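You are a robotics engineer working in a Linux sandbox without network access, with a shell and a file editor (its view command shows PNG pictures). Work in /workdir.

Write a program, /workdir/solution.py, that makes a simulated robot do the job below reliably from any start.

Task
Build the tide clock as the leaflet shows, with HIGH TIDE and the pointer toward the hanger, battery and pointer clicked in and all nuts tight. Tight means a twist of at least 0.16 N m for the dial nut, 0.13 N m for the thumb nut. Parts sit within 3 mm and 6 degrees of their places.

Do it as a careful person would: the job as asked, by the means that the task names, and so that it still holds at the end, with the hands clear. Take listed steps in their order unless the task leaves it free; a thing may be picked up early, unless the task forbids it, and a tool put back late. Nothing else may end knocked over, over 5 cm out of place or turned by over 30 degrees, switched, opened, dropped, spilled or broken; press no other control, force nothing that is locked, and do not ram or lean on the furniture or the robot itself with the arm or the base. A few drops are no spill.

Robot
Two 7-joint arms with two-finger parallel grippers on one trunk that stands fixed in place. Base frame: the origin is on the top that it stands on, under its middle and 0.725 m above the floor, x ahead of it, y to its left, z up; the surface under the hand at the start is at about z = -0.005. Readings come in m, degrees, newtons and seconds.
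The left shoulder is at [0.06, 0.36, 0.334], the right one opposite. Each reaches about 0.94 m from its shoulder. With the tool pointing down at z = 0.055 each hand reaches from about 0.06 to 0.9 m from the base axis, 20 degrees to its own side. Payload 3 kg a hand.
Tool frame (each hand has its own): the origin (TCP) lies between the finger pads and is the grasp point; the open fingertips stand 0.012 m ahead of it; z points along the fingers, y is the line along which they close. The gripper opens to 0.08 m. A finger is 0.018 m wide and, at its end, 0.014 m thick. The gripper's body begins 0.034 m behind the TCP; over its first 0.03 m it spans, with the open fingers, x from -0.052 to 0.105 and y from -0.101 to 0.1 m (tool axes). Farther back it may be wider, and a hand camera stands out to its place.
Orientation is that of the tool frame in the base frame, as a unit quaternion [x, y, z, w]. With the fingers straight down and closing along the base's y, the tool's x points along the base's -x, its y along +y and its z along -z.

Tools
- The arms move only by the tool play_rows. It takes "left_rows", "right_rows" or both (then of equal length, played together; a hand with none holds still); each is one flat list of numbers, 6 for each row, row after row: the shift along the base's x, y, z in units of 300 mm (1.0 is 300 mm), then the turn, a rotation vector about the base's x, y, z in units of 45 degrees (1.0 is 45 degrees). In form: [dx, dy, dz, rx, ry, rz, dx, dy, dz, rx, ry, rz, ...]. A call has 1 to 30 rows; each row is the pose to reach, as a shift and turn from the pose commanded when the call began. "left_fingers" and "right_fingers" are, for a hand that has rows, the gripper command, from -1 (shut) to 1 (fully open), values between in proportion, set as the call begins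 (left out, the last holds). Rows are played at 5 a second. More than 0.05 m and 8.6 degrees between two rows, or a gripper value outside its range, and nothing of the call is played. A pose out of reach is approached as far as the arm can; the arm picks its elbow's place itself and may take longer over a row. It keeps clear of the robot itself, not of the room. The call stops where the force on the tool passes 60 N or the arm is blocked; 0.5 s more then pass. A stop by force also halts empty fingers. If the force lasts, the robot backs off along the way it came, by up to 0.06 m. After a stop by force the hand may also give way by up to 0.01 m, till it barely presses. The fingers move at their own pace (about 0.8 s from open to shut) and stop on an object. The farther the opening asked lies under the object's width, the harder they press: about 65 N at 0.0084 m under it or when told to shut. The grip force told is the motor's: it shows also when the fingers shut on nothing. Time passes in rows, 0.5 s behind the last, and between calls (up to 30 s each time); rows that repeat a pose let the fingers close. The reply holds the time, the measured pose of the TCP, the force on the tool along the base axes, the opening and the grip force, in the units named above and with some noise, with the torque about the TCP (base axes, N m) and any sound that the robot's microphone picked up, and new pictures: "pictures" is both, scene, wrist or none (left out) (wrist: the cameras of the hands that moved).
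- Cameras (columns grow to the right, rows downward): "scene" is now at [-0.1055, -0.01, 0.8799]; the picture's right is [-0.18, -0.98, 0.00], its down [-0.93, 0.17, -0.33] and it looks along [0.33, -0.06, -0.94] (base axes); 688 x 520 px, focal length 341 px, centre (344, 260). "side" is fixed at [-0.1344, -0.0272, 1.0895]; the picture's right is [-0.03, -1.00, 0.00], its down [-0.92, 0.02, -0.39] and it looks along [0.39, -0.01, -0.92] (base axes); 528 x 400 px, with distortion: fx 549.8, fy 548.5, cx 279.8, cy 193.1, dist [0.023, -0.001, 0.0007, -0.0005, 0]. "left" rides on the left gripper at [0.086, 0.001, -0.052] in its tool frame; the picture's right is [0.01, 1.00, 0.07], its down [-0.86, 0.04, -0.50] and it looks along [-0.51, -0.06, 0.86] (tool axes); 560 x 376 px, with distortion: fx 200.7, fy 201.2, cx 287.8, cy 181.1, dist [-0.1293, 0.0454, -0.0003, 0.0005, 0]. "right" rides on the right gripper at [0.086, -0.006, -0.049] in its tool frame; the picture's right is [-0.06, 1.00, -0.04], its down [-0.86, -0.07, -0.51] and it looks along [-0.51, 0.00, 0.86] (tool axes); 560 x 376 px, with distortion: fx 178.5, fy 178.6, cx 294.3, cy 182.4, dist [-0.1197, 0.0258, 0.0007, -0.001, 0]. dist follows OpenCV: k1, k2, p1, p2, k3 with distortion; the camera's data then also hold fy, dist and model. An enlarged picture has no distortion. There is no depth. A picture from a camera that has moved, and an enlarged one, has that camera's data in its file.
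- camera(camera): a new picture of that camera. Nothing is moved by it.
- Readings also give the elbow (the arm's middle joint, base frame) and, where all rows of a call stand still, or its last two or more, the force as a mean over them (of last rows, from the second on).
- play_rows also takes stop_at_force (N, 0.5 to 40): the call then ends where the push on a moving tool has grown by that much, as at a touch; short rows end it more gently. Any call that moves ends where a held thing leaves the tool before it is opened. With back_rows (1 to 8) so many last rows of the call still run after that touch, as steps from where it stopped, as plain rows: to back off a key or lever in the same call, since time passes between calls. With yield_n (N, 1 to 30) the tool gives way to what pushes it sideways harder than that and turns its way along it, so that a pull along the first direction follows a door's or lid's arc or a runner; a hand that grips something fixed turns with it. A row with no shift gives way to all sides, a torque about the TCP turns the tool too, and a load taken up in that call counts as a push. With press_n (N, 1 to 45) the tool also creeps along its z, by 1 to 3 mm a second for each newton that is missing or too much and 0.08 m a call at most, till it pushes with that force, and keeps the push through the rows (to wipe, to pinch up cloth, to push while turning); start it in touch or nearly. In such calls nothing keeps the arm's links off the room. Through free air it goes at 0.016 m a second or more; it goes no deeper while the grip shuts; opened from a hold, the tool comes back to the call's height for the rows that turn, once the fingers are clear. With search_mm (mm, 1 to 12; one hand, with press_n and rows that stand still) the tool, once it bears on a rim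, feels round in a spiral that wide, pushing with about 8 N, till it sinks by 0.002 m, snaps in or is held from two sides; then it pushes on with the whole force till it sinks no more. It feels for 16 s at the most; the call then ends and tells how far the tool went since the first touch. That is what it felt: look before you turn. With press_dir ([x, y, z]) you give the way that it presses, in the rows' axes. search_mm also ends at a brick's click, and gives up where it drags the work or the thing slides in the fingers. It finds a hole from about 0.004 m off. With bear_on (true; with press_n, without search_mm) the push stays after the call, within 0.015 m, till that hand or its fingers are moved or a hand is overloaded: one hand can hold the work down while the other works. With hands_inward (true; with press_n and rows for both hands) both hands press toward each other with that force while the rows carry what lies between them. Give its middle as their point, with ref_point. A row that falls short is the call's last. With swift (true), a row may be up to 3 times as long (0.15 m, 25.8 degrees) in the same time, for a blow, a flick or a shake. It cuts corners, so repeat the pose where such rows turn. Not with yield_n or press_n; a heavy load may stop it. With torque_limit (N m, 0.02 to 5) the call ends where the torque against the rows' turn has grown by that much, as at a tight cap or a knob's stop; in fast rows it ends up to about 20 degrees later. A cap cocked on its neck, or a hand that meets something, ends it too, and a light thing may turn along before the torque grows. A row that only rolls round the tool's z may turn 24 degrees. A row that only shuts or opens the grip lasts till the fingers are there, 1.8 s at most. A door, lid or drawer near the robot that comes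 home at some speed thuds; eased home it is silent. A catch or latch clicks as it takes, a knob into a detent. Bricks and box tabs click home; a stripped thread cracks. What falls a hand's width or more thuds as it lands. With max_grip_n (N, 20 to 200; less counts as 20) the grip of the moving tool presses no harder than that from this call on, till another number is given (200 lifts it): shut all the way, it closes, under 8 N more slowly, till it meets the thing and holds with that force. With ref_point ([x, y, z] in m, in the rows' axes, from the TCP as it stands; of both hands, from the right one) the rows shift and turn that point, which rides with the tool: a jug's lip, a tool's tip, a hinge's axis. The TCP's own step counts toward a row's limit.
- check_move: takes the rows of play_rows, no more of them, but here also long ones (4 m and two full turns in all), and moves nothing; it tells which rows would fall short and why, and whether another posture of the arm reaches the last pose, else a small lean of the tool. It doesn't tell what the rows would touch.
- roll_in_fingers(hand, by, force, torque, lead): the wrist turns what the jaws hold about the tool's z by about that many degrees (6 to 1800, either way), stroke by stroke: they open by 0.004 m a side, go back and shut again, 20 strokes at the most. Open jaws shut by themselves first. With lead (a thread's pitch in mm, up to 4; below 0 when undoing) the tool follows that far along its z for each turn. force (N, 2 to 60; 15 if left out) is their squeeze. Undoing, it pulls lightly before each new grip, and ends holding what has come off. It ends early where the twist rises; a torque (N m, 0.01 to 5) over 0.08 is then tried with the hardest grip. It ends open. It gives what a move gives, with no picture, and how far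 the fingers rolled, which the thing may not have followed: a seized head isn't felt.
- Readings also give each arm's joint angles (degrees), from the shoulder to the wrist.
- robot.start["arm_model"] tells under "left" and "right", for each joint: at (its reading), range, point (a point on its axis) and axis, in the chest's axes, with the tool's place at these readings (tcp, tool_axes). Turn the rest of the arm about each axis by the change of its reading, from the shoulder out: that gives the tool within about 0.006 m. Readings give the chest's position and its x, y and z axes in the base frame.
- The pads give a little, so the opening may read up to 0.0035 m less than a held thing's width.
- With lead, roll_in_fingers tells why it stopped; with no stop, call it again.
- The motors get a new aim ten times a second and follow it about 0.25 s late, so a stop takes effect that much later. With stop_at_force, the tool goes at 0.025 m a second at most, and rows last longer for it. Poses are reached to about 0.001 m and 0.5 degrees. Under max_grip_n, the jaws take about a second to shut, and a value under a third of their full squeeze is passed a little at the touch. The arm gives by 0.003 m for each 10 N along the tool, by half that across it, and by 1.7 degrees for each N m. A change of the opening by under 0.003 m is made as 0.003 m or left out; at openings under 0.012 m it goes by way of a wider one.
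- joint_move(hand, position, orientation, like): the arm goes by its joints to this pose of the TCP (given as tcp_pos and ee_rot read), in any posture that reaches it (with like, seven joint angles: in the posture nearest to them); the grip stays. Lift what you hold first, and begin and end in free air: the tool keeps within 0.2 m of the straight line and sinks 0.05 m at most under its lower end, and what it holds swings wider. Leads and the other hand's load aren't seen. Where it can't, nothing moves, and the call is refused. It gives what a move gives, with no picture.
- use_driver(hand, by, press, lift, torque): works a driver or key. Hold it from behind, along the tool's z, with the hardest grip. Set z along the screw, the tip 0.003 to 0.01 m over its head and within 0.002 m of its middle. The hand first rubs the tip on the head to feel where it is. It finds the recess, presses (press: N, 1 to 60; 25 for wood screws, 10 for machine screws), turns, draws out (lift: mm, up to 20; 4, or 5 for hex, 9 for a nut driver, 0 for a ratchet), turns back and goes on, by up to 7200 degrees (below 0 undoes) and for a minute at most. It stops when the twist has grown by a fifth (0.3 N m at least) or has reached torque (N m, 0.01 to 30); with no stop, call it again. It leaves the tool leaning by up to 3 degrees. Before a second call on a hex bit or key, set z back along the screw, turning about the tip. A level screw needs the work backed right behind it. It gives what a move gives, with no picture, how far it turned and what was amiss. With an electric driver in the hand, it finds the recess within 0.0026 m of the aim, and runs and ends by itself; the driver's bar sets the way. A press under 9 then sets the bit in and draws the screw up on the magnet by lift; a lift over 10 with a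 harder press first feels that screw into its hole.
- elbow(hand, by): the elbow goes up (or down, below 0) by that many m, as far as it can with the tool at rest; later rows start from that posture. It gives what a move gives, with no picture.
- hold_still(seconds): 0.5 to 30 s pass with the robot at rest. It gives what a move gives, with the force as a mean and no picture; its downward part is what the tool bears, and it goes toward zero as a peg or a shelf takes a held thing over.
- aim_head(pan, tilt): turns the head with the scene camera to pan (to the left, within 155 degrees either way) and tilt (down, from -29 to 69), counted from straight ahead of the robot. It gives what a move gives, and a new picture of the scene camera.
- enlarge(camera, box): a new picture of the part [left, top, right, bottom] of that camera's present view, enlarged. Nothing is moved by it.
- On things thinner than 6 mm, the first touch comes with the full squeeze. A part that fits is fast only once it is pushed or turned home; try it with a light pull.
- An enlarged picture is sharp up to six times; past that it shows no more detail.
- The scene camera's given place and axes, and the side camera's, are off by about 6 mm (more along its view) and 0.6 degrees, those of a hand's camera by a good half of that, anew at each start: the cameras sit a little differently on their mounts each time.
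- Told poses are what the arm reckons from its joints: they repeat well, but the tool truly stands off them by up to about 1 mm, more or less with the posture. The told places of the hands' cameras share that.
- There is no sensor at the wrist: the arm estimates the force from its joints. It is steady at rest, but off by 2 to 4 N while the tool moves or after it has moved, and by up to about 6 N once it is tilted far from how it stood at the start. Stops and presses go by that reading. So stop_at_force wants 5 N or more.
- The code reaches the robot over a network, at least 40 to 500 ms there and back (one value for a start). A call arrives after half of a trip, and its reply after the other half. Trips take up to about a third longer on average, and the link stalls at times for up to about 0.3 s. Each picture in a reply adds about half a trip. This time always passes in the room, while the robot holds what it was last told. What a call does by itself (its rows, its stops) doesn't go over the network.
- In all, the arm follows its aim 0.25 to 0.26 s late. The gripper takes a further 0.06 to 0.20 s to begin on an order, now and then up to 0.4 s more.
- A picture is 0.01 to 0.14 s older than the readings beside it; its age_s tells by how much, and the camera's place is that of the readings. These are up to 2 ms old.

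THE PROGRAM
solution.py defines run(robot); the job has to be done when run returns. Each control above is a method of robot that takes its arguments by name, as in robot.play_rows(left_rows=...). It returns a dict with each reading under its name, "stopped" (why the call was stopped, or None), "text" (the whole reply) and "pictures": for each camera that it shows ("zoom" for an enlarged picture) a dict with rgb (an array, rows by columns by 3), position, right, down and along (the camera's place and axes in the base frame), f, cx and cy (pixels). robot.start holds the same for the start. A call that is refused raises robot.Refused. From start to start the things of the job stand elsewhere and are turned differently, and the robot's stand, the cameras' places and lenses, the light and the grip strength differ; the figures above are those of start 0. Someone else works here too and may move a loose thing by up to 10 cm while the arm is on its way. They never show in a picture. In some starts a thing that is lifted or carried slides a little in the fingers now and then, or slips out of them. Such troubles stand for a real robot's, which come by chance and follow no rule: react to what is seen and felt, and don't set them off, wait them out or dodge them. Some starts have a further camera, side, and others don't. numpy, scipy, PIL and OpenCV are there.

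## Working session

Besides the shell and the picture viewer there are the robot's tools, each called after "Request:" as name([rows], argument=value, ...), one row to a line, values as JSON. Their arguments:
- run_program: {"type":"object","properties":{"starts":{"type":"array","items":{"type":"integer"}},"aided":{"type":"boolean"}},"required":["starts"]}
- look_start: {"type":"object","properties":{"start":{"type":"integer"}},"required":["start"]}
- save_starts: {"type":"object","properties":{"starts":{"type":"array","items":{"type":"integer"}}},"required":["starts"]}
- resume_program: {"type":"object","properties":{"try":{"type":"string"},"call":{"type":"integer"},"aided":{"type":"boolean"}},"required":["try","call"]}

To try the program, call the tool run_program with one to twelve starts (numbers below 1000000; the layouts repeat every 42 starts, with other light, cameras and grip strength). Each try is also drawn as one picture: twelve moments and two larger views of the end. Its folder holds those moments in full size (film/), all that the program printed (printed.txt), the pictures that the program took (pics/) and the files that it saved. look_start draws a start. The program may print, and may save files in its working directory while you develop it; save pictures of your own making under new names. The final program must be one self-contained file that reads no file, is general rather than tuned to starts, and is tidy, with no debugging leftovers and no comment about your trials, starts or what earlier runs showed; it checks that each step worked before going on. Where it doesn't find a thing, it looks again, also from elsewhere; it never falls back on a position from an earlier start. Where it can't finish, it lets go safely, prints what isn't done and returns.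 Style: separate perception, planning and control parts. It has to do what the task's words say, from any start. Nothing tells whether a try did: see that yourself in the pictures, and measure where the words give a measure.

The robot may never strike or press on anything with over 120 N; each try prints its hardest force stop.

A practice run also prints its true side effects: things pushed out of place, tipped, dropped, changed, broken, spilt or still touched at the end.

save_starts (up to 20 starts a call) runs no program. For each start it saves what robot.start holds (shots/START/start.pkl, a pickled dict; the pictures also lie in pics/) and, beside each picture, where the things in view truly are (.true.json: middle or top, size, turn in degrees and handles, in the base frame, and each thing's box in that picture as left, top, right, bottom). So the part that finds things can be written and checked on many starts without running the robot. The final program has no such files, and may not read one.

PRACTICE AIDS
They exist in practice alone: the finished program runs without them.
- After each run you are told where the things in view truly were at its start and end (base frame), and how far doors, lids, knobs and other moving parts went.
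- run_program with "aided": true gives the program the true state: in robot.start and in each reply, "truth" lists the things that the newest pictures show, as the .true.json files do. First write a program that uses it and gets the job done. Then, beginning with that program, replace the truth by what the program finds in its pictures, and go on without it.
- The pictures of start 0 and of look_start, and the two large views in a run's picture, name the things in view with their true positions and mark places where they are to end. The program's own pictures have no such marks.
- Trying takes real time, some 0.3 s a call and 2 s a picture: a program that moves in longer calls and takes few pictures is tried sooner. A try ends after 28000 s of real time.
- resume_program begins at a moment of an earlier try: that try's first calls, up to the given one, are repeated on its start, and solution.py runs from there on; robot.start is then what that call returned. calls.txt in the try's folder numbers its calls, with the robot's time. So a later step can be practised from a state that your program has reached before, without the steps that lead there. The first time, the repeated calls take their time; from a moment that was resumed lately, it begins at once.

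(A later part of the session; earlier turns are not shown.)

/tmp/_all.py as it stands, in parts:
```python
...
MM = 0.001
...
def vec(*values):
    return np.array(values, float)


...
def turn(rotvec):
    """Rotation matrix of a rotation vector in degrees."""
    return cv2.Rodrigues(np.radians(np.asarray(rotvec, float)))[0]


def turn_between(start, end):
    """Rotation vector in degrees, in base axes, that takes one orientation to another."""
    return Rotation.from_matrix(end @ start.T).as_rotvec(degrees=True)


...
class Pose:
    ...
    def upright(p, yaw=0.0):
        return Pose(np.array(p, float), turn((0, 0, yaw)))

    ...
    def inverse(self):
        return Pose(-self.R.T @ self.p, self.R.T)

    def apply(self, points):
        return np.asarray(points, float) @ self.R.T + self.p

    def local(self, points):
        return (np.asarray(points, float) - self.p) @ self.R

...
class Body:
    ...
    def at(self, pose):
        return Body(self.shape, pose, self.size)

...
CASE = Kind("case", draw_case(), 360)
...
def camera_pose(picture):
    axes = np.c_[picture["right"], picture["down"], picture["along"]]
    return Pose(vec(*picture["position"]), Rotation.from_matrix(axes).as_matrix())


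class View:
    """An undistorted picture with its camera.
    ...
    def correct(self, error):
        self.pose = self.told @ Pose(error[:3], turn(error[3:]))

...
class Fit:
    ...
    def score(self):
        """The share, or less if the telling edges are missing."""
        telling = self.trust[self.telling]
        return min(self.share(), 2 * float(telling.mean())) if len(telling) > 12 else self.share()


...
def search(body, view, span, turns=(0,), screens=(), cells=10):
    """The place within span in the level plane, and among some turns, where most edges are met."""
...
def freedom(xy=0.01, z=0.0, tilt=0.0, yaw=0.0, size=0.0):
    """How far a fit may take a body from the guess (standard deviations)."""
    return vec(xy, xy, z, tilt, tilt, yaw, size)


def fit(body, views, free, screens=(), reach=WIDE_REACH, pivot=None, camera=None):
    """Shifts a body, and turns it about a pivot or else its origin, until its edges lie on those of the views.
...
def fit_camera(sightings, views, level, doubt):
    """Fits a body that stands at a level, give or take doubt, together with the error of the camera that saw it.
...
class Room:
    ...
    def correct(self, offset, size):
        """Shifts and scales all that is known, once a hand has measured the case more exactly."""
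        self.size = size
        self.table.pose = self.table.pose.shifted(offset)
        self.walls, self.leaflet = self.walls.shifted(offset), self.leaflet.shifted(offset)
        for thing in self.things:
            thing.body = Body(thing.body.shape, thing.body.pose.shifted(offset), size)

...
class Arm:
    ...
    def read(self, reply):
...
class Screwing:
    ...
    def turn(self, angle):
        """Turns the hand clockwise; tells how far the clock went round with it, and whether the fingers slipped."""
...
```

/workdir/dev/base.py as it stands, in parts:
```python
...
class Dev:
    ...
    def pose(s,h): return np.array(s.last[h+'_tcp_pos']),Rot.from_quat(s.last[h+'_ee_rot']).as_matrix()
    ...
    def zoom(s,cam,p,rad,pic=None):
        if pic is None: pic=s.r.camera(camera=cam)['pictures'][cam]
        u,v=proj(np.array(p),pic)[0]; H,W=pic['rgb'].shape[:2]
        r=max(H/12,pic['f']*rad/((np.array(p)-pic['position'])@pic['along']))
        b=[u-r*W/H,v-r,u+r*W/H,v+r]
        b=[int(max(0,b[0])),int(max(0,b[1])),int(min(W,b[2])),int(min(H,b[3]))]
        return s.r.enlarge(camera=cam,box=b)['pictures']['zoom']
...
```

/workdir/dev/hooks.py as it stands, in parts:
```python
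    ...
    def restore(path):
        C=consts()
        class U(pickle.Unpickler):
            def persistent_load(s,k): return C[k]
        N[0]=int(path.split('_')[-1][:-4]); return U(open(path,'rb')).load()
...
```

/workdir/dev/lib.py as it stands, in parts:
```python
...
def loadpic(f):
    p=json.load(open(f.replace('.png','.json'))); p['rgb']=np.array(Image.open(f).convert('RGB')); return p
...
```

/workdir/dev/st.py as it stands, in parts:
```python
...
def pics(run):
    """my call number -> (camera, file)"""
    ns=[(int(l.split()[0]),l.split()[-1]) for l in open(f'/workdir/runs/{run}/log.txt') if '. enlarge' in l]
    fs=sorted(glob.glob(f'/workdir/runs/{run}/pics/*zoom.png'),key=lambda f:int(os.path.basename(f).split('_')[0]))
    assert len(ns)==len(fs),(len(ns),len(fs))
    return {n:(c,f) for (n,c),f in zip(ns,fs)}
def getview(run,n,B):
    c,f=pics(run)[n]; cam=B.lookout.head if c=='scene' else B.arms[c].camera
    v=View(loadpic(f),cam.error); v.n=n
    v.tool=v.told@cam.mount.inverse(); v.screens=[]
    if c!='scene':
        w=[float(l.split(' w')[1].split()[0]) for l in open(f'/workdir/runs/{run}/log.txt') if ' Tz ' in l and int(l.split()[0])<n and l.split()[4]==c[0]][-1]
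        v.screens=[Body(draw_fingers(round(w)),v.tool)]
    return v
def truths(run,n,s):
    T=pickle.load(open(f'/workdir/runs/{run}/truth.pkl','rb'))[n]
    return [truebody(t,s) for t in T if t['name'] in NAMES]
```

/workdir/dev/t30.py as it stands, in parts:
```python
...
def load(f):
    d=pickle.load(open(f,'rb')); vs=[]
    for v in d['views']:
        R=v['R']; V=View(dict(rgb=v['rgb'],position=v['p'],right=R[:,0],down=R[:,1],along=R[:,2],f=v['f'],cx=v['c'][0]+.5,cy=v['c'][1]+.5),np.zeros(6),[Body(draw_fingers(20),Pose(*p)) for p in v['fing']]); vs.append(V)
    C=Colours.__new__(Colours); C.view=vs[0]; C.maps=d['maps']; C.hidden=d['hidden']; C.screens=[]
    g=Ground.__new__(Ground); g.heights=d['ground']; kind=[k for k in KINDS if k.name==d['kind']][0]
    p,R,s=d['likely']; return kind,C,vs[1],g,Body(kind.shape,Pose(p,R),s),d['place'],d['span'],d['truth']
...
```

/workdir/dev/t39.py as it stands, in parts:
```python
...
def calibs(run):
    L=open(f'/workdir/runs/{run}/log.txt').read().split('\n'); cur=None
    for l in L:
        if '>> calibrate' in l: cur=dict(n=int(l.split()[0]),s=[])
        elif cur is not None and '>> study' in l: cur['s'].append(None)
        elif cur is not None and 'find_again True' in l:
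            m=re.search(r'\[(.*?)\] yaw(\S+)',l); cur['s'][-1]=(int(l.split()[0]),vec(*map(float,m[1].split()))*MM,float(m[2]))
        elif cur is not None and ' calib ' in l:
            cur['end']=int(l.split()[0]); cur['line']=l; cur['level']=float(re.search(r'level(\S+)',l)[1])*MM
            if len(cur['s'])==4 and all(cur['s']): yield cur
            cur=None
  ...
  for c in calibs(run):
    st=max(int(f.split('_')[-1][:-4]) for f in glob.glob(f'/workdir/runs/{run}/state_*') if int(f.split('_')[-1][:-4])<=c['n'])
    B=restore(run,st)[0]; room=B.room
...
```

```bash
cd /workdir/dev && cat > t40.py <<'E'
exec(open('t39.py').read().split('for run in sys.argv')[0])
run='051_start113'
for c in list(calibs(run))[1:3]:
    B=restore(run,203)[0]; room=B.room
    views=[getview(run,n,B) for n in [s[0] for s in c['s']]+[c['end']]]
    S=[room.clock.body.at(Pose.upright(p,y)) for _,p,y in c['s']]
    for k in range(4):
        V=views[:k]+views[k+1:]; s=S[:k]+S[k+1:]
        for W,doubt in ((V[:-1],0.004),(V,0)):
            found=fit_camera(s,W,c['level'],doubt)
            print(k,doubt,found and (np.round(found.body.pose.p*1e3,1),round(found.body.size,4),np.round(found.camera_error*[1e3,1e3,1e3,1,1,1],2),[round(fit(found.body, [view], freedom(xy=0.2 * MM), reach=(0.6,)).score(),2) for view in W]))
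E
python t40.py; cd ..; Q=1 W=220 ./lf 051_start113 213 237 | grep -v ">>" | grep -v check; python - <<'E'
import json,glob
for n in (215,216,218,222,229,230,231):
    for f in glob.glob(f'/workdir/runs/051_start113/pics/{n}_zoom.json'): print(n,json.load(open(f)).get('age_s'))
E
sed -n 205,240p runs/051_start113/calls.txt | cut -c1-100
```

```text
0 0.004 (array([157.6,  94. ,   4.4]), np.float64(0.9659), array([ -3.53,   9.18, -12.09,  -0.36,   0.78,   0.08]), [0.76, 0.75, 0.65])
0 0 None
1 0.004 (array([156.4,  94.2,  -7.3]), np.float64(0.9711), array([-2.88,  1.48, -3.29, -0.89,  0.82, -0.59]), [0.77, 0.73, 0.72])
1 0 None
2 0.004 (array([158.4,  95.8,  -1.7]), np.float64(0.9528), array([ 1.33,  6.87, -2.99, -0.19, -0.34,  0.95]), [0.77, 0.81, 0.7])
2 0 (array([158.7,  96. ,  -5.6]), np.float64(0.9438), array([ 3.19,  6.78,  2.72,  0.11, -0.63, -0.22]), [0.66, 0.79, 0.71, 0.64])
3 0.004 (array([159. ,  95.7,   6.1]), np.float64(0.9578), array([  0.62,   9.06, -11.65,  -0.09,   0.07,  -0.41]), [0.78, 0.81, 0.76])
3 0 (array([158.3,  95.2,  -5.6]), np.float64(0.9608), array([-0.64,  9.85, -0.56,  0.9 ,  0.42, -0.52]), [0.77, 0.72, 0.7, 0.46])
0 0.004 (array([157.2,  93.8,   2.4]), np.float64(0.9653), array([-4.06,  8.87, -9.93, -0.3 ,  0.9 , -0.09]), [0.74, 0.77, 0.65])
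0 0 None
1 0.004 (array([156.3,  94. ,  -8.2]), np.float64(0.9689), array([-2.67,  2.07, -1.96, -0.7 ,  0.78, -0.57]), [0.73, 0.76, 0.71])
1 0 None
2 0.004 (array([158.3,  95.5,  -1.3]), np.float64(0.9536), array([ 1.56,  6.86, -3.46, -0.25, -0.43,  0.98]), [0.75, 0.79, 0.71])
2 0 (array([158.7,  95.9,  -5.6]), np.float64(0.9443), array([ 3.68,  6.59,  2.65,  0.07, -0.76, -0.28]), [0.63, 0.77, 0.72, 0.63])
3 0.004 (array([158.9,  95.6,   6. ]), np.float64(0.9557), array([  0.48,   9.13, -10.97,  -0.07,   0.13,  -0.54]), [0.77, 0.79, 0.77])
3 0 (array([158.3,  95.1,  -5.6]), np.float64(0.9605), array([-0.61,  9.48, -0.55,  0.81,  0.46, -0.68]), [0.75, 0.72, 0.7, 0.46])
214  264   . l 13 [223.0 119.2 149.4] F [-0.8 0.2 0.8] Tz -0.07 w0.0 q [22, -18, 30, 165, 31, 50, 22] 
215  264   find_again True case [151.9 95.3 -5.6] yaw-10.0 sc0.76 ERR[-6.6 -2.0 0.4] y-0.0
217  268   . l 13 [184.1 61.2 105.3] F [0.3 1.4 -0.2] Tz -0.04 w0.0 q [27, 0, 40, 156, 1, 44, 2] 
218  268   find_again True case [154.8 101.5 -5.6] yaw-10.0 sc0.77 ERR[-3.7 4.2 0.4] y-0.0
220  274   . l 17 [140.9 102.4 302.5] F [-1.0 1.8 -2.7] Tz -0.09 w0.0 q [57, -54, 15, 167, 13, 67, -93] 
221  274   find_again True case [160.9 97.6 -5.6] yaw-10.5 sc0.77 ERR[2.4 0.3 0.4] y-0.5
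222  276   . elbow l 0 [140.8 102.2 302.1] F [-0.8 1.2 -2.7] Tz -0.06 w0.0 q [62, -54, 10, 167, 9, 67, -89] left hand out of reach, : row 1
224  278   . l 7 [147.7 107.7 226.6] F [-0.5 0.4 -1.1] Tz -0.25 w0.0 q [70, -39, 0, 170, 1, 58, -124] 
225  280   . l 9 [157.2 114.8 127.8] F [-0.6 1.8 1.1] Tz -0.03 w0.0 q [79, -14, -12, 167, -2, 46, -175] 
226  281   . l 1 [157.1 114.9 127.7] F [-0.4 2.0 1.4] Tz -0.04 w0.0 q [79, -14, -12, 167, -2, 46, -175] 
227  281   find_again False case [160.9 97.6 -5.6] yaw-10.5 sc0.77 ERR[2.4 0.3 0.4] y-0.5
228  281   find_again False case [160.9 97.6 -5.6] yaw-10.5 sc0.77 ERR[2.4 0.3 0.4] y-0.5
230  287   . l 9 [222.6 62.4 260.5] F [-0.5 0.4 -1.5] Tz -0.21 w0.0 q [68, -33, -7, 161, -6, 51, -149] 
231  287   find_again True case [164.2 91.7 -5.6] yaw-10.7 sc0.66 ERR[5.7 -5.7 0.4] y-0.7
233  291   . l 6 [195.0 41.4 82.5] F [0.1 0.6 0.5] Tz -0.18 w0.0 q [77, 2, -10, 165, 2, 12, -169] 
234  292   . l 1 [195.2 41.8 72.0] F [-0.8 0.4 1.3] Tz -0.18 w0.0 q [77, 5, -9, 165, 4, 10, -171] 
235  296   . l 25 [195.4 41.8 49.9] F [-0.7 1.3 1.0] Tz -0.03 w0.0 q [74, 10, -5, 164, 8, 6, -174] stopped in row 17 (left hand): FORCE
236  297   . l 1 [195.6 41.5 49.7] F [-1.8 2.5 8.0] Tz -0.05 w0.0 q [74, 10, -5, 164, 8, 6, -174] 
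237  298   . l 2 [195.4 42.1 82.6] F [0.0 0.2 -0.4] Tz -0.14 w0.0 q [76, 2, -9, 166, 1, 12, -169] 
215 0.095
216 0.099
218 0.072
222 0.092
229 0.074
230 0.076
231 0.1
205 247.6 s play_rows
206 252.1 s joint_move
207 253.4 s joint_move
208 254.9 s joint_move
209 256.6 s joint_move
210 257.9 s joint_move
211 259.2 s joint_move
212 260.4 s joint_move
213 260.6 s check_move
214 263.8 s play_rows
215 263.9 s enlarge
216 265.2 s check_move
217 268.4 s play_rows
218 268.5 s enlarge
219 269.7 s check_move
220 273.7 s play_rows
221 273.9 s enlarge
222 275.9 s elbow
223 276.1 s check_move
224 278.1 s play_rows
225 280.5 s play_rows
226 281.3 s play_rows
227 281.5 s enlarge
228 283.3 s enlarge
229 284.9 s check_move
230 287.4 s play_rows
231 287.5 s enlarge
232 289.5 s check_move
233 291.4 s play_rows
234 292.4 s play_rows
235 296.5 s play_rows
236 297.3 s play_rows
237 298.4 s play_rows
238 298.6 s enlarge
239 299.8 s play_rows
240 300.8 s play_rows
```

```bash
cd /workdir/dev && cat > t41.py <<'E'
from st import *
import re
for run in sys.argv[1:]:
    st=min(int(f.split('_')[-1][:-4]) for f in glob.glob(f'/workdir/runs/{run}/state_*'))
    B=restore(run,st)[0]; P=pics(run)
    L=[l for l in open(f'/workdir/runs/{run}/log.txt') if ' Tz ' in l]
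    D=[]
    for n,(c,f) in P.items():
        if c=='scene': continue
        l=[l for l in L if int(l.split()[0])==n-1]
        if not l: continue
        p=vec(*map(float,re.search(r'\[(.*?)\]',l[0])[1].split()))
        j=json.load(open(f.replace('.png','.json')))
        tool=camera_pose(j)@B.arms[c].camera.mount.inverse()
        d=tool.p*1e3-p; D.append(np.linalg.norm(d))
        if run.endswith('113') and 212<n<240: print(n,np.round(d,2),round(tool.yaw,2),round(tool.tilt,2),j['age_s'])
    print(run,len(D),np.round(np.percentile(D,[50,90,99,100]),2))
E
python t41.py 051_start113 051_start71 051_start105 051_start111 051_start112; sed -n 58,225p ../src/k_arm.py
```

```text
215 [0.12 0.11 0.04] 175.58 159.82 0.076
218 [-0.17  0.04  0.3 ] 115.82 159.62 0.085
221 [0.18 0.06 0.56] 25.68 179.66 0.096
227 [-0.04 -0.12  0.3 ] -64.57 160.08 0.079
231 [ 0.39 -0.12 -0.04] -34.53 179.61 0.083
238 [ 0.07 -0.48 -0.02] -55.58 179.79 0.103
051_start113 72 [0.39 0.58 0.85 0.92]
051_start71 206 [0.26 0.42 0.6  0.62]
051_start105 211 [0.31 0.47 0.75 0.91]
051_start111 191 [0.59 0.81 1.01 1.01]
051_start112 223 [0.28 0.43 0.73 0.91]
class Arm:
    """One arm with its gripper and camera. aim is the pose last commanded, pose the one last measured.

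    load is the thing in the fingers, with its body placed in the tool frame.
    """

    def __init__(self, robot, hand, room):
        self.robot, self.hand, self.room = robot, hand, room
        self.heard_click = False
        self.read(robot.start)
        self.aim = self.pose
        self.camera = Camera(robot, hand, robot.start["pictures"][hand], self.pose)
        self.load = None
        self.parked = False
        self.calibrated = False

    def read(self, reply):
        self.pose = Pose(vec(*reply[self.hand + "_tcp_pos"]), Rotation.from_quat(reply[self.hand + "_ee_rot"]).as_matrix())
        self.elbow = vec(*reply[self.hand + "_elbow"])
        self.force = vec(*reply[self.hand + "_ft_force"])
        self.twist = reply[self.hand + "_ft_torque"][2]
        self.opening = reply[self.hand + "_grip_width"]
        self.heard_click |= any(line.startswith("heard") and ("snap" in line or "click" in line)
                                for line in reply["text"].splitlines())

    @property
    def bulk(self):
        return Bulk(self.opening, self.load and self.load.body)

    @property
    def fingers(self):
        return Body(draw_fingers(round(self.opening / MM)), self.pose)

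    @property
    def carried(self):
        return self.load.body.at(self.pose @ self.load.body.pose)

    @property
    def elbow_room(self):
        return self.room.walls.distance(self.elbow[None], 1.0)[0]

    def look(self, points=None, margin=0.0):
        return self.camera.look(self.pose, points, margin, [self.fingers, self.carried] if self.load else [self.fingers])

    def reaches(self, poses):
        """Whether the robot says that it can follow these rows from where it stands."""
        lowest = int(np.argmin([pose.p[2] for pose in poses]))
        picks = sorted({lowest, *np.linspace(len(poses) - 1, 0, 29).round().astype(int)})
        try:
            reply = self.robot.check_move(**{self.hand + "_rows": encode(self.aim, [poses[k] for k in picks])})
        except self.robot.Refused:
            return False
        return "fall short" not in reply["text"]

    def play(self, poses, opening=None, **options):
        """Plays one call of rows and tells why it stopped early, if it did."""
        options[self.hand + "_rows"] = encode(self.aim, poses)
        if opening is not None:
            options[self.hand + "_fingers"] = float(np.clip(opening / 0.04 - 1, -1, 1))
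        reply = self.robot.play_rows(**options)
        self.read(reply)
        self.parked = False
        stopped = reply["stopped"]
        if stopped and "row's line" in stopped:
            way = unit(poses[-1].p - self.aim.p)
            self.aim = Pose(self.aim.p + way * (way @ (self.pose.p - self.aim.p)), poses[-1].R)
        elif stopped or "out of reach" in reply["text"]:
            self.aim = self.pose
        else:
            self.aim = poses[-1]
        return stopped

    def set_fingers(self, opening):
        self.play([self.aim], opening)

    def raise_elbow(self):
        """Brings back an elbow that has drifted aside."""
        posture = Posture(self.hand, self.aim)
        aside = abs((self.elbow - posture.shoulder) @ heading(posture.swing + 90))
        if aside > (0.04 if self.elbow_room < 0.3 else 0.12):
            self.read(self.robot.elbow(hand=self.hand, by=0.3))

    def follow(self, poses, opening=None, **options):
        """Moves through free air."""
        stopped = self.play(poses, opening, **options)
        if stopped or np.linalg.norm(self.pose.p - poses[-1].p) > 0.006:
            raise Setback(f"the {self.hand} hand did not get through: {stopped or 'out of reach'}")

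    def go(self, goal, opening=None):
        """Moves in a straight line; unless that is upward, slowly and ready to stop at a touch."""
        guard = {} if goal.p[2] > self.aim.p[2] + 0.002 else {"stop_at_force": GUARD_FORCE}
        self.follow(straight(self.aim, goal, 0.025), opening, **guard)

    def way(self, goal, bulk, then=()):
        """Rows that lead to a pose clear of the room, if the robot can follow them and some more."""
        routes = itertools.islice(self.room.routes(self.hand, self.aim, goal, bulk), 6)
        return next((rows for rows in routes if self.reaches([*rows, *then])), None)

    def walk(self, rows, opening=None):
        """Follows rows through free air, in short legs while the elbow is near a wall."""
        while rows:
            count = int(np.clip((self.elbow_room - 0.12) / 0.02, 4, 24))
            self.follow(rows[:count], opening)
            rows = rows[count:]
            if rows:
                self.raise_elbow()

    def travel(self, goal, opening=None, then=()):
        """Goes to a pose by a clear way from which some more rows can be followed; tells if there was such a way."""
        if len(straight(self.aim.at_height(goal.p[2]), goal, 3 * MM)) > 1 or opening is not None:
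            self.raise_elbow()
            bulk = replace(self.bulk, opening=max(self.opening, opening or 0))
            rows = self.way(goal, bulk, then)
            if not rows:
                return False
            above = goal.at_height(max(goal.p[2], self.room.travel_height(goal, bulk)))
            rows = [row for row in rows if flat_distance(row.p, goal.p) > 1e-5 or row.p[2] > above.p[2] - 1e-5]
            self.walk([*rows, above], opening)
        if abs(goal.p[2] - self.aim.p[2]) > 0.5 * MM:
            self.go(goal)
        return True

    def rise(self, extra=0.0):
        """Goes straight up to the height of travel, or as far as the arm can."""
        height = self.room.travel_height(self.aim, self.bulk) + extra
        stopped = height > self.aim.p[2] and self.play(straight(self.aim, self.aim.at_height(height), 0.025))
        if stopped:
            raise Setback(f"the {self.hand} hand was stopped on its way up: {stopped}")

    def swing_to(self, pose):
        """Goes a short way by the joints, to the posture with the elbow straight up."""
        posture, side = Posture(self.hand, pose), np.sign(SHOULDERS[self.hand][1])
        like = vec(-side * posture.swing, -10, 0, 121, 0, 70, side * (posture.yaw - posture.swing - 180))
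        reply = self.robot.joint_move(hand=self.hand, position=pose.p.tolist(), like=like.tolist(),
                                      orientation=Rotation.from_matrix(pose.R).as_quat().tolist())
        self.read(reply)
        self.aim = self.pose if reply["stopped"] else pose
        if reply["stopped"]:
            raise Setback(f"the {self.hand} arm did not get through: {reply['stopped']}")

    def way_to_park(self):
        return next(filter(None, (self.way(place, self.bulk) for place in self.room.parking_places(self.hand))), None)

    def park(self):
        """Takes the arm out of the way of the other one and of the head's view, first unwinding it if it is stuck."""
        if self.parked:
            return
        self.raise_elbow()
        rows = self.way_to_park()
        if not rows:
            self.rise(0.15)
            self.swing_to(Pose(self.aim.at_height(CLEAR_HEIGHT).p, pointing_down(Posture(self.hand, self.aim).swing + 180)))
            rows = self.way_to_park()
        if not rows:
            raise Setback(f"the {self.hand} arm finds no way to its parking place")
        low = sum(row.p[2] < 0.22 for row in rows)
        self.walk(rows[:low])
        for pose in reversed(rows[low:][::-4]):
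            self.swing_to(pose)
        self.parked = True

    def bear_down(self, force):
        """Aims so far under the tool that the arm's give presses with a force; tells whether something bears it."""
        depth = force * GIVE[2]
        self.play(straight(self.aim, self.aim.at_height(self.pose.p[2] - depth), 2 * MM))
        return self.pose.p[2] - self.aim.p[2] > 0.55 * depth

    def push(self, force, unloaded):
```

```bash
cd /workdir && cat > solution.py <<'E'
def run(robot):
    robot.enlarge(camera="left", box=[200,40,400,175])
    r=robot.hold_still(seconds=1.5)
    print(r["text"][:900])
    robot.enlarge(camera="left", box=[200,40,400,175])
    raise RuntimeError("probe only")
E
```

```text
(no output)
```

Request:
resume_program(try="051_start113", call=221)

```text
start 113: the program crashed; ended at 277 s after 3 calls; force stops 0; side effects: none; picture: runs/052_start113/film.png
truly, at the start (base frame, m): wooden clock case middle [0.162, 0.117, 0.026], turned -10.0 degrees; clock movement middle [0.347, 0.164, 0.017], turned 28.0 degrees; tide dial middle [0.371, 0.376, 0.0], turned -106.0 degrees; porthole ring middle [0.359, -0.326, 0.003], turned 146.0 degrees; clock battery middle [0.24, 0.291, 0.007], turned -93.0 degrees; dial nut middle [0.113, -0.119, -0.001], turned 173.0 degrees; clock pointer middle [0.184, -0.262, 0.001], turned -40.0 degrees; thumb nut middle [0.306, -0.178, 0.001], turned -50.0 degrees; thumb nut middle [0.307, -0.009, 0.001], turned 125.0 degrees; leaflet middle [0.583, 0.102, 0.137], turned -88.0 degrees
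truly, at the end (base frame, m): wooden clock case middle [0.162, 0.117, 0.026], turned -10.0 degrees; clock movement middle [0.158, 0.094, 0.023], turned -10.0 degrees; tide dial middle [0.16, 0.098, 0.032], turned -8.0 degrees; porthole ring middle [0.359, -0.326, 0.003], turned 146.0 degrees; clock battery middle [0.156, 0.078, 0.018], turned -10.0 degrees; dial nut middle [0.113, -0.119, -0.001], turned 173.0 degrees; clock pointer middle [0.184, -0.262, 0.001], turned -40.0 degrees; thumb nut middle [0.306, -0.178, 0.001], turned -50.0 degrees; thumb nut middle [0.307, -0.009, 0.001], turned 125.0 degrees
clock: 276.3
left_tcp_pos: [0.141, 0.1028, 0.302]
left_ee_rot: [0.975, 0.222, 0.001, 0.0]
left_ft_force: [-1.1, 1.8, -2.6]
left_mean force: [-1.2, 1.93, -2.59]
left_ft_torque: [-0.32, -0.03, -0.08]
left_grip_width: 0.0
left_grasp_force: 39.9
left_joint angles: [57.4, -54.5, 15.0, 166.7, 13.0, 67.4, -93.1]
left_elbow: [-0.0721, 0.5261, 0.583]
right_tcp_pos: [0.3999, -0.3597, 0.5298]
right_ee_rot: [0.0, 1.0, -0.001, 0.002]
right_ft_force: [-0.5, 3.1, 1.0]
right_mean force: [-0.41, 3.17, 0.97]
right_ft_torque: [-0.16, -0.1, 0.04]
right_grip_width: 0.0104
right_grasp_force: 0.1
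right_joint angles: [1.0, -37.7, -0.6, 124.8, -0.4, 92.8, 0.5]
right_elbow: [-0.0681, -0.3631, 0.6349]
chest position: [0.0001, 0.0001, 0.3342]
chest axes: [[1.0, 0.0, 0.0], [0.0, 1.0, 0.0], [0.0, 0.0, 1.0]]
head pan, tilt: [-0.1, 68.7]
Traceback (most recent call last):
  File "solution.py", line 6, in run
    raise RuntimeError("probe only")
RuntimeError: probe only
```

```bash
cd /workdir/dev && ls ../runs/052_start113/pics; cat > t42.py <<'E'
from st import *
run='051_start113'
B=restore(run,203)[0]; clock=B.room.clock
V=[getview(run,221,B)]+[View(loadpic(f),np.zeros(6)) for f in sorted(glob.glob('/workdir/runs/052_start113/pics/*zoom.png'))]
for v in V:
    best=None
    for e in itertools.product((-4,4),(-3,3,9),(0,)):
        f=fit(clock.body,[v],freedom(xy=0),reach=(5,3,2,1.2,0.7,0.4),camera=(np.r_[vec(*e)*MM,0,0,0],vec(0.008,0.008,0.012,0.0,0.0,0.4)))
        if not best or f.score()>best.score(): best=f
    print(round(best.score(),2),np.round(best.camera_error*[1e3,1e3,1e3,1,1,1],2),np.round(v.told.p*1e3,1))
E
python t42.py
```

```text
253_zoom.json
253_zoom.png
254_zoom.json
254_zoom.png
256_zoom.json
256_zoom.png
0.8 [ 0.41  2.55  0.91  0.    0.   -0.62] [226.3 143.  357.3]
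0.8 [ 0.35  2.7   0.65  0.    0.   -0.64] [226.6 143.4 356.1]
0.8 [ 0.29  2.76  0.69  0.    0.   -0.64] [226.6 143.4 356.1]
0.8 [ 0.32  2.72  0.77  0.    0.   -0.65] [226.6 143.4 356.1]
```

```bash
cd /workdir/dev && cat > t43.py <<'E'
exec(open('t39.py').read().split('for run in sys.argv')[0])
out=[]
for run in sys.argv[2:]:
  for c in list(calibs(run))[:2]:
    st=max(int(f.split('_')[-1][:-4]) for f in glob.glob(f'/workdir/runs/{run}/state_*') if int(f.split('_')[-1][:-4])<=c['n'])
    try:
        B=restore(run,st)[0]; room=B.room
        views=[getview(run,n,B) for n in [s[0] for s in c['s']]+[c['end']]]
    except Exception as e: print(run,'skip',e); continue
    size=float(re.search(r'size(\S+)',c['line'])[1])
    T=[t for t in truths(run,c['s'][0][0],size) if t is not None]
    T=[t[1] if isinstance(t,tuple) else t for t in T]
    T=[t for t in T if t.shape is CASE.shape][0]
    m=re.findall(r'\[(.*?)\]',c['line']); e0=np.r_[vec(*map(float,m[0].split()))*MM,vec(*map(float,m[1].split()))]
    if not e0.any(): e0=vec(0.001,0.004,0.001,-0.4,0,-0.3)
    body=replace(room.clock.body,size=size).at(T.pose)
    S=[]
    for v in views:
        v.correct(e0)
        f=fit(search(body,v,4*MM,cells=6),[v],freedom(z=0.005,yaw=2,tilt=0.6),reach=(2,1.2,0.7,0.4))
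        S.append((v.told.p,v.told.R,v.tool.p,v.pose.local(f.body.pose.p),v.pose.R.T@f.body.pose.R,f.score()))
    out.append((run,c['line'],size,c['level'],T.pose.p,T.pose.R,e0,S)); print(run,[round(s[-1],2) for s in S],flush=True)
pickle.dump(out,open(sys.argv[1],'wb'))
E
(python t43.py /tmp/ca.pkl $(cd ../runs; ls -d 051_* 050_*) > /tmp/ca.txt 2>&1 &  python t43.py /tmp/cb.pkl $(cd ../runs; ls -d 049_* 048_*) > /tmp/cb.txt 2>&1; wait); tail -n 32 /tmp/ca.txt; tail -n 4 /tmp/cb.txt
```

```text
050_start105 [0.87, 0.85, 0.87, 0.85, 0.85]
050_start105 [0.85, 0.86, 0.84, 0.87, 0.86]
050_start106 [0.84, 0.86, 0.89, 0.9, 0.87]
050_start106 [0.79, 0.87, 0.88, 0.87, 0.88]
050_start110 [0.9, 0.88, 0.9, 0.91, 0.9]
050_start110 [0.75, 0.72, 0.76, 0.78, 0.74]
050_start71 skip 47
050_start71 [0.84, 0.88, 0.86, 0.85, 0.88]
050_start74 [0.87, 0.82, 0.88, 0.88, 0.82]
050_start74 [0.85, 0.85, 0.88, 0.86, 0.85]
050_start77 [0.88, 0.9, 0.9, 0.91, 0.87]
050_start77 [0.78, 0.78, 0.8, 0.82, 0.81]
050_start81 [0.87, 0.87, 0.87, 0.84, 0.86]
050_start81 [0.83, 0.89, 0.84, 0.89, 0.86]
050_start84 [0.86, 0.9, 0.87, 0.86, 0.88]
050_start84 [0.77, 0.78, 0.78, 0.75, 0.74]
050_start94 [0.89, 0.81, 0.87, 0.86, 0.81]
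050_start94 [0.79, 0.81, 0.82, 0.79, 0.7]
050_start97 [0.84, 0.9, 0.86, 0.87, 0.88]
050_start97 [0.77, 0.76, 0.77, 0.8, 0.77]
051_start105 [0.86, 0.84, 0.87, 0.85, 0.85]
051_start105 [0.85, 0.86, 0.85, 0.87, 0.86]
051_start111 [0.88, 0.89, 0.86, 0.86, 0.83]
051_start111 [0.63, 0.59, 0.61, 0.62, 0.59]
051_start112 [0.85, 0.84, 0.85, 0.84, 0.86]
051_start112 [0.82, 0.83, 0.87, 0.87, 0.81]
051_start113 [0.85, 0.86, 0.83, 0.85, 0.88]
051_start113 [0.81, 0.81, 0.8, 0.79, 0.81]
051_start71 [0.83, 0.88, 0.85, 0.86, 0.88]
051_start71 [0.82, 0.84, 0.87, 0.83, 0.84]
049_start82 [0.88, 0.88, 0.89, 0.88, 0.87]
049_start82 [0.78, 0.79, 0.78, 0.8, 0.75]
049_start83 [0.85, 0.87, 0.86, 0.84, 0.81]
049_start83 [0.62, 0.61, 0.62, 0.61, 0.66]
```

```bash
cd /workdir/dev && cat > t44.py <<'E'
from st import *
D=pickle.load(open('/tmp/ca.pkl','rb'))+pickle.load(open('/tmp/cb.pkl','rb'))
for run,line,size,level,Tp,TR,e0,S in D:
    # residual of each view with the calibration found, against the truth
    res=[];til=[]
    for p,R,tp,loc,locR,sc in S:
        cam=Pose(p,R)@Pose(e0[:3],turn(e0[3:]))
        res.append((cam.apply(loc)-Tp)*1e3); til.append(turn_between(TR,cam.R@locR))
    res=np.array(res);til=np.array(til)
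    print(run,line.split()[3][0],'spread',np.round(np.abs(res-res.mean(0)).max(0),1),'rot',np.round(np.abs(til).max(0),2))
    if '113' in run:
        print(np.round(np.c_[res,til],2))
E
python t44.py
```

```text
050_start105 r spread [0.2 0.2 0.1] rot [0.07 0.22 0.31]
050_start105 l spread [0.1 0.1 0.3] rot [0.22 0.22 0.18]
050_start106 r spread [0.1 0.2 0.3] rot [0.34 0.14 0.14]
050_start106 l spread [0.1 0.3 0.2] rot [0.11 0.24 0.31]
050_start110 l spread [0.1 0.1 0.2] rot [0.12 0.1  0.17]
050_start110 r spread [0.2 0.2 0.4] rot [0.27 0.44 0.13]
050_start71 r spread [0.2 0.2 0.6] rot [0.22 0.2  0.87]
050_start74 l spread [0.1 0.1 0.1] rot [0.25 0.13 0.76]
050_start74 r spread [0.1 0.2 0.1] rot [0.16 0.18 0.48]
050_start77 l spread [0.1 0.1 0.3] rot [0.07 0.03 0.79]
050_start77 r spread [0.2 0.1 0.2] rot [0.46 0.22 0.19]
050_start81 r spread [0.1 0.  0.2] rot [0.12 0.13 0.1 ]
050_start81 l spread [0.1 0.2 0.2] rot [0.2  0.14 0.29]
050_start84 l spread [0.3 0.2 0.4] rot [0.13 0.16 1.03]
050_start84 r spread [0.1 0.1 0.2] rot [0.2  0.09 0.44]
050_start94 r spread [0.2 0.1 0.1] rot [0.25 0.19 0.6 ]
050_start94 l spread [0.1 0.2 0.3] rot [0.18 0.2  0.39]
050_start97 l spread [0.1 0.1 0.3] rot [0.13 0.2  0.51]
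050_start97 r spread [0.1 0.2 0.4] rot [0.12 0.31 0.6 ]
051_start105 r spread [0.1 0.1 0.1] rot [0.07 0.25 0.49]
051_start105 l spread [0.1 0.1 0.2] rot [0.11 0.22 0.37]
051_start111 r spread [0.1 0.2 0.3] rot [0.27 0.28 0.16]
051_start111 l spread [0.2 0.3 0.5] rot [0.22 0.2  0.35]
051_start112 r spread [0.2 0.1 0.3] rot [0.21 0.13 0.63]
051_start112 l spread [0.1 0.1 0.3] rot [0.13 0.09 0.39]
051_start113 r spread [0.1 0.2 0.3] rot [0.38 0.2  0.09]
[[-0.26 -0.65  0.47 -0.12  0.2   0.02]
 [-0.25 -0.32  0.26  0.   -0.1  -0.03]
 [-0.2  -0.61  0.43 -0.2  -0.04  0.04]
 [-0.17 -0.53 -0.01 -0.38  0.12 -0.  ]
 [-0.3  -0.54  0.52 -0.16  0.04 -0.09]]
051_start113 l spread [2.2 1.7 1.4] rot [0.56 0.41 0.28]
[[-0.84 -1.8   1.03 -0.49  0.41  0.28]
 [-0.52 -0.23  0.11 -0.12 -0.03  0.24]
 [-3.02 -3.14  1.74 -0.53  0.1  -0.06]
 [-0.75 -3.1   0.69 -0.56  0.06 -0.02]
 [ 1.18 -1.51 -0.81 -0.23 -0.15  0.22]]
051_start71 r spread [0.3 0.2 0.3] rot [0.31 0.17 0.24]
051_start71 l spread [0.3 0.2 0.2] rot [0.24 0.21 0.11]
048_start109 r spread [0.2 0.1 0.4] rot [0.13 0.17 0.19]
048_start109 l spread [0.2 0.1 0.3] rot [0.28 0.06 0.13]
048_start69 r spread [0.1 0.2 0.2] rot [0.1  0.13 0.21]
048_start69 l spread [0.2 0.3 0.3] rot [0.15 0.5  1.24]
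048_start70 r spread [0.1 0.1 0.3] rot [0.2  0.17 0.53]
048_start70 l spread [0.1 0.1 0.3] rot [0.18 0.15 0.46]
048_start72 r spread [0.1 0.1 0.3] rot [0.26 0.19 0.32]
048_start72 l spread [0.2 0.1 0.2] rot [0.24 0.23 0.29]
048_start73 r spread [0.1 0.1 0.2] rot [0.16 0.15 0.55]
048_start73 l spread [0.1 0.1 0.3] rot [0.26 0.11 0.65]
048_start75 r spread [0.1 0.1 0.2] rot [0.18 0.23 0.21]
048_start75 l spread [0.4 0.1 0.2] rot [0.28 0.31 0.48]
048_start76 l spread [0.1 0.2 0.3] rot [0.48 0.14 0.32]
048_start76 r spread [0.1 0.2 0.2] rot [0.3  0.13 0.63]
048_start91 r spread [0.1 0.1 0.3] rot [0.34 0.07 0.4 ]
048_start91 l spread [0.9 0.5 0.3] rot [0.32 0.55 0.51]
049_start109 r spread [0.2 0.1 0.3] rot [0.14 0.17 0.41]
049_start109 l spread [0.1 0.1 0.2] rot [0.19 0.14 0.23]
049_start58 r spread [0.3 0.1 0.2] rot [0.08 0.19 0.26]
049_start58 l spread [0.1 0.2 0.3] rot [0.27 0.25 0.26]
049_start77 l spread [0.1 0.1 0.2] rot [0.14 0.11 0.7 ]
049_start77 r spread [0.1 0.2 0.1] rot [0.55 0.18 0.46]
049_start78 r spread [0.2 0.2 0.3] rot [0.29 0.32 0.37]
049_start78 l spread [0.1 0.1 0.2] rot [0.11 0.14 0.37]
049_start79 r spread [0.1 0.3 0.4] rot [0.17 0.1  0.48]
049_start80 r spread [0.3 0.  0.2] rot [0.15 0.12 0.28]
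049_start80 l spread [0.1 0.1 0.1] rot [0.32 0.15 0.59]
049_start82 l spread [0.2 0.1 0.2] rot [0.42 0.28 0.29]
049_start82 r spread [0.1 0.1 0.5] rot [0.07 0.29 0.17]
049_start83 r spread [0.1 0.1 0.2] rot [0.19 0.13 0.2 ]
049_start83 l spread [0.2 0.9 0.4] rot [0.4  0.13 1.36]
```

```bash
cd /workdir/dev && cat > t45.py <<'E'
from st import *
from scipy.optimize import least_squares
D=pickle.load(open('/tmp/ca.pkl','rb'))+pickle.load(open('/tmp/cb.pkl','rb'))
for run,line,size,level,Tp,TR,e0,S in D:
  if not any(k in run for k in('113','start91','start83')) or 'left' not in line: continue
  for tilt in (1e-4,0.3,3):
    def res(x,show=False):
        out=[];
        for p,R,tp,loc,locR,sc in S:
            cam=Pose(p,R)@Pose(x[:3]*MM,turn(x[3:6]))
            q=tp+turn((x[10],x[11],0))@(cam.apply(loc*(1+x[9]/100))-tp)
            out.append((q-Tp)*1e3-x[6:9])
        if show: return np.round(out,1).tolist()
        return np.r_[np.concatenate(out)/0.2,x[:3]/5,x[3:6]/0.4,x[8]/0.5,x[9]/1,x[10:]/tilt]
    s=least_squares(res,np.zeros(12)); print(run,np.round(s.x,2),res(s.x,True))
E
python t45.py; cat ../runs/051_start113/pics/000_left.json; echo; for n in 215 216 218 222 229 230 231; do cat ../runs/051_start113/pics/${n}_zoom.json | tr -d ' \n'; echo; done; python - <<'E'
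from st import *
P=pics('051_start113')
for n in (215,218,221,227,231,238):
    j=loadpic(P[n][1]); print(n,P[n][1][-14:],j['f'],j['cx'],j['cy'],j['rgb'].shape,{k:v for k,v in j.items() if k not in('rgb','position','right','down','along','f','cx','cy')})
E
```

```text
051_start113 [ 1.69  6.68 -2.35  0.01 -0.13 -0.69 -0.62 -1.82  1.34  1.04  0.   -0.  ] [[0.2, -0.4, 1.1], [0.6, 0.9, 0.4], [-1.5, -0.1, 0.2], [0.1, -1.3, -1.0], [0.6, 0.8, -0.6]]
051_start113 [ 0.85  5.72 -0.69 -0.15  0.11 -0.17  0.96  0.86  0.17  0.86  0.89 -0.56] [[0.0, -0.0, -0.2], [0.1, 0.1, 0.5], [-0.3, 0.0, 0.5], [-0.1, -0.1, -0.7], [0.2, -0.0, -0.0]]
051_start113 [ 0.78  5.69 -0.53 -0.15  0.13 -0.12  1.04  1.08  0.08  0.85  0.97 -0.58] [[-0.0, 0.0, -0.3], [0.1, 0.1, 0.5], [-0.2, 0.0, 0.6], [-0.1, -0.0, -0.7], [0.2, -0.1, -0.0]]
048_start91 [-1.34  3.62 -0.84 -0.47 -0.09 -0.28 -0.91  0.47  0.52 -0.02 -0.   -0.  ] [[-0.2, 0.1, -0.2], [0.1, 0.1, 0.1], [-0.2, -0.2, -0.0], [0.1, 0.2, 0.0], [0.1, -0.3, 0.1]]
048_start91 [-0.56  4.21 -0.26 -0.29 -0.23 -0.41 -0.06  0.03  0.18 -0.05 -0.12 -0.24] [[-0.1, 0.0, -0.2], [0.1, 0.1, 0.1], [-0.1, -0.1, 0.0], [-0.0, 0.2, 0.1], [0.1, -0.2, 0.0]]
048_start91 [-0.35  4.41 -0.1  -0.24 -0.26 -0.45  0.19 -0.12  0.09 -0.05 -0.16 -0.31] [[-0.1, -0.0, -0.2], [0.1, 0.1, 0.1], [-0.0, -0.1, 0.0], [-0.1, 0.1, 0.1], [0.1, -0.2, -0.0]]
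049_start83 [-1.2  -0.4   6.36  0.19  0.61 -0.35  0.06 -0.73  0.06  0.08  0.    0.  ] [[0.2, -0.4, -0.0], [0.1, 0.5, 0.2], [0.2, -0.3, 0.1], [-0.3, 0.3, -0.3], [-0.1, -0.0, 0.1]]
049_start83 [-1.8  -1.11  6.23  0.01  0.77 -0.35 -0.37  0.12  0.07  0.07  0.3   0.15] [[0.1, -0.2, -0.0], [0.0, 0.4, 0.3], [-0.0, -0.1, 0.1], [-0.1, 0.1, -0.3], [-0.0, -0.1, -0.0]]
049_start83 [-1.9  -1.23  6.21 -0.02  0.8  -0.36 -0.43  0.26  0.07  0.07  0.36  0.17] [[0.1, -0.1, -0.0], [0.0, 0.4, 0.3], [-0.1, -0.1, 0.1], [-0.0, 0.0, -0.3], [-0.0, -0.2, -0.0]]
{"position": [0.3806, 0.5094, 0.3902], "right": [0.0123, 0.999, -0.0433], "down": [0.8477, 0.0125, 0.5303], "along": [0.5304, -0.0432, -0.8467], "f": 190.0, "cx": 269.6, "cy": 189.7, "fy": 189.8, "dist": [-0.1299, 0.0354, -0.0025, 0.0003, 0], "model": "radial", "age_s": 0.101}
{"position":[0.262,0.129,0.1398],"right":[0.8132,-0.58,-0.0496],"down":[-0.4524,-0.6832,0.5732],"along":[-0.3663,-0.4436,-0.8179],"f":254.7,"cx":407.6,"cy":273.9,"age_s":0.095}
{"position":[0.2619,0.129,0.1396],"right":[0.8128,-0.5804,-0.0494],"down":[-0.4529,-0.683,0.5731],"along":[-0.3664,-0.4434,-0.818],"f":279.4,"cx":495.9,"cy":156.9,"age_s":0.099}
{"position":[0.2628,0.1282,0.1153],"right":[0.808,-0.5873,-0.0479],"down":[-0.459,-0.6782,0.5739],"along":[-0.3695,-0.4417,-0.8175],"f":291.2,"cx":505.2,"cy":147.5,"age_s":0.072}
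{"position":[0.2625,0.129,0.0905],"right":[0.8086,-0.5863,-0.0486],"down":[-0.4587,-0.6801,0.572],"along":[-0.3685,-0.4402,-0.8188],"f":310.4,"cx":517.1,"cy":130.2,"age_s":0.092}
{"position":[0.1888,0.151,0.2264],"right":[0.8079,-0.5873,-0.0478],"down":[-0.4605,-0.6799,0.5707],"along":[-0.3677,-0.4391,-0.8197],"f":271.7,"cx":242.5,"cy":353.9,"age_s":0.074}
{"position":[0.1889,0.151,0.2265],"right":[0.8078,-0.5874,-0.048],"down":[-0.4605,-0.68,0.5706],"along":[-0.3679,-0.4389,-0.8198],"f":317.9,"cx":242.4,"cy":372.6,"age_s":0.076}
{"position":[0.1889,0.151,0.2265],"right":[0.8079,-0.5874,-0.048],"down":[-0.4605,-0.68,0.5706],"along":[-0.3678,-0.4389,-0.8198],"f":471.5,"cx":231.5,"cy":374.5,"age_s":0.1}
215 s/244_zoom.png 331.3 288.6 260.9 (375, 560, 3) {'age_s': 0.076}
218 s/248_zoom.png 271.3 299.8 226.0 (375, 560, 3) {'age_s': 0.085}
221 s/251_zoom.png 584.1 265.1 402.3 (375, 560, 3) {'age_s': 0.096}
227 s/257_zoom.png 275.2 265.2 307.4 (375, 560, 3) {'age_s': 0.079}
231 s/262_zoom.png 629.8 262.5 219.2 (375, 560, 3) {'age_s': 0.083}
238 s/270_zoom.png 448.2 262.6 -22.1 (375, 560, 3) {'age_s': 0.103}
```

```bash
cd /workdir && grep -n "zeros(6)\|\.error\|camera_error\|View(" src/*.py dev/hooks.py dev/st.py dev/lib.py; grep -n "def nudged" -A8 src/*.py
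```

```text
src/d_fit.py:119:    camera_error: np.ndarray
src/d_fit.py:167:    error, camera_free = camera or (np.zeros(6), np.zeros(6))
src/k_arm.py:25:        self.error = np.zeros(6)
src/k_arm.py:44:        return View(reply["pictures"]["zoom"], self.error, screens)
src/m_look.py:259:        self.head.error = self.head.error + np.r_[offset @ self.head.mount.R, 0, 0, 0]
src/m_look.py:260:        clock.body, arm.camera.error, arm.calibrated = found.body, found.camera_error, True
src/p_job.py:20:        self.room = Room(find_table(View(robot.start["pictures"]["scene"], np.zeros(6)), NOMINAL_LEVEL))
dev/hooks.py:84:                    L('  calib',a[1].hand,f3(a[1].camera.error[:3]),np.round(a[1].camera.error[3:],2),'size%.4f level%.1f'%(a[0].room.size,a[0].room.level*1e3),['%.2f'%x[0].score() for x in F[-8:]],err(a[0].room.clock.body)); save(name,[x for x in F if len(x[1])>2][-1:])
dev/st.py:24:    v=View(loadpic(f),cam.error); v.n=n
dev/lib.py:9:def LV(run,n,err=np.zeros(6)):
dev/lib.py:10:    return View(loadpic(glob.glob(f'/workdir/runs/{run:03d}_*/pics/{n:03d}_zoom.png')[0]),err)
dev/lib.py:71:def zooms(d): return [View(loadpic(f),np.zeros(6)) for f in sorted(glob.glob(d+'/pics/*zoom.png'))]
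src/a_head.py:103:    def nudged(self, step):
src/a_head.py-104-        """Shifted by step[:3] and turned about its own origin by step[3:6], in base axes."""
src/a_head.py-105-        return Pose(self.p + step[:3], turn(step[3:6]) @ self.R)
src/a_head.py-106-
src/a_head.py-107-    def toward(self, other, share):
src/a_head.py-108-        return self.nudged(share * np.r_[other.p - self.p, turn_between(self.R, other.R)])
src/a_head.py-109-
src/a_head.py-110-
--
src/b_shape.py:179:    def nudged(self, step, pivot=None):
src/b_shape.py-180-        """Shifted by step[:3], turned by step[3:6] about a point or else its origin, and grown by step[6]."""
src/b_shape.py-181-        lever = np.zeros(3) if pivot is None else self.pose.p - pivot
src/b_shape.py-182-        return Body(self.shape, self.pose.nudged(step).shifted(turn(step[3:6]) @ lever - lever), self.size + step[6])
src/b_shape.py-183-
src/b_shape.py-184-    def swung(self, angle, pivot=None, axis=UP):
src/b_shape.py-185-        return self.nudged(np.r_[0, 0, 0, angle * axis, 0], pivot)
src/b_shape.py-186-
src/b_shape.py-187-    def shifted(self, offset):
```

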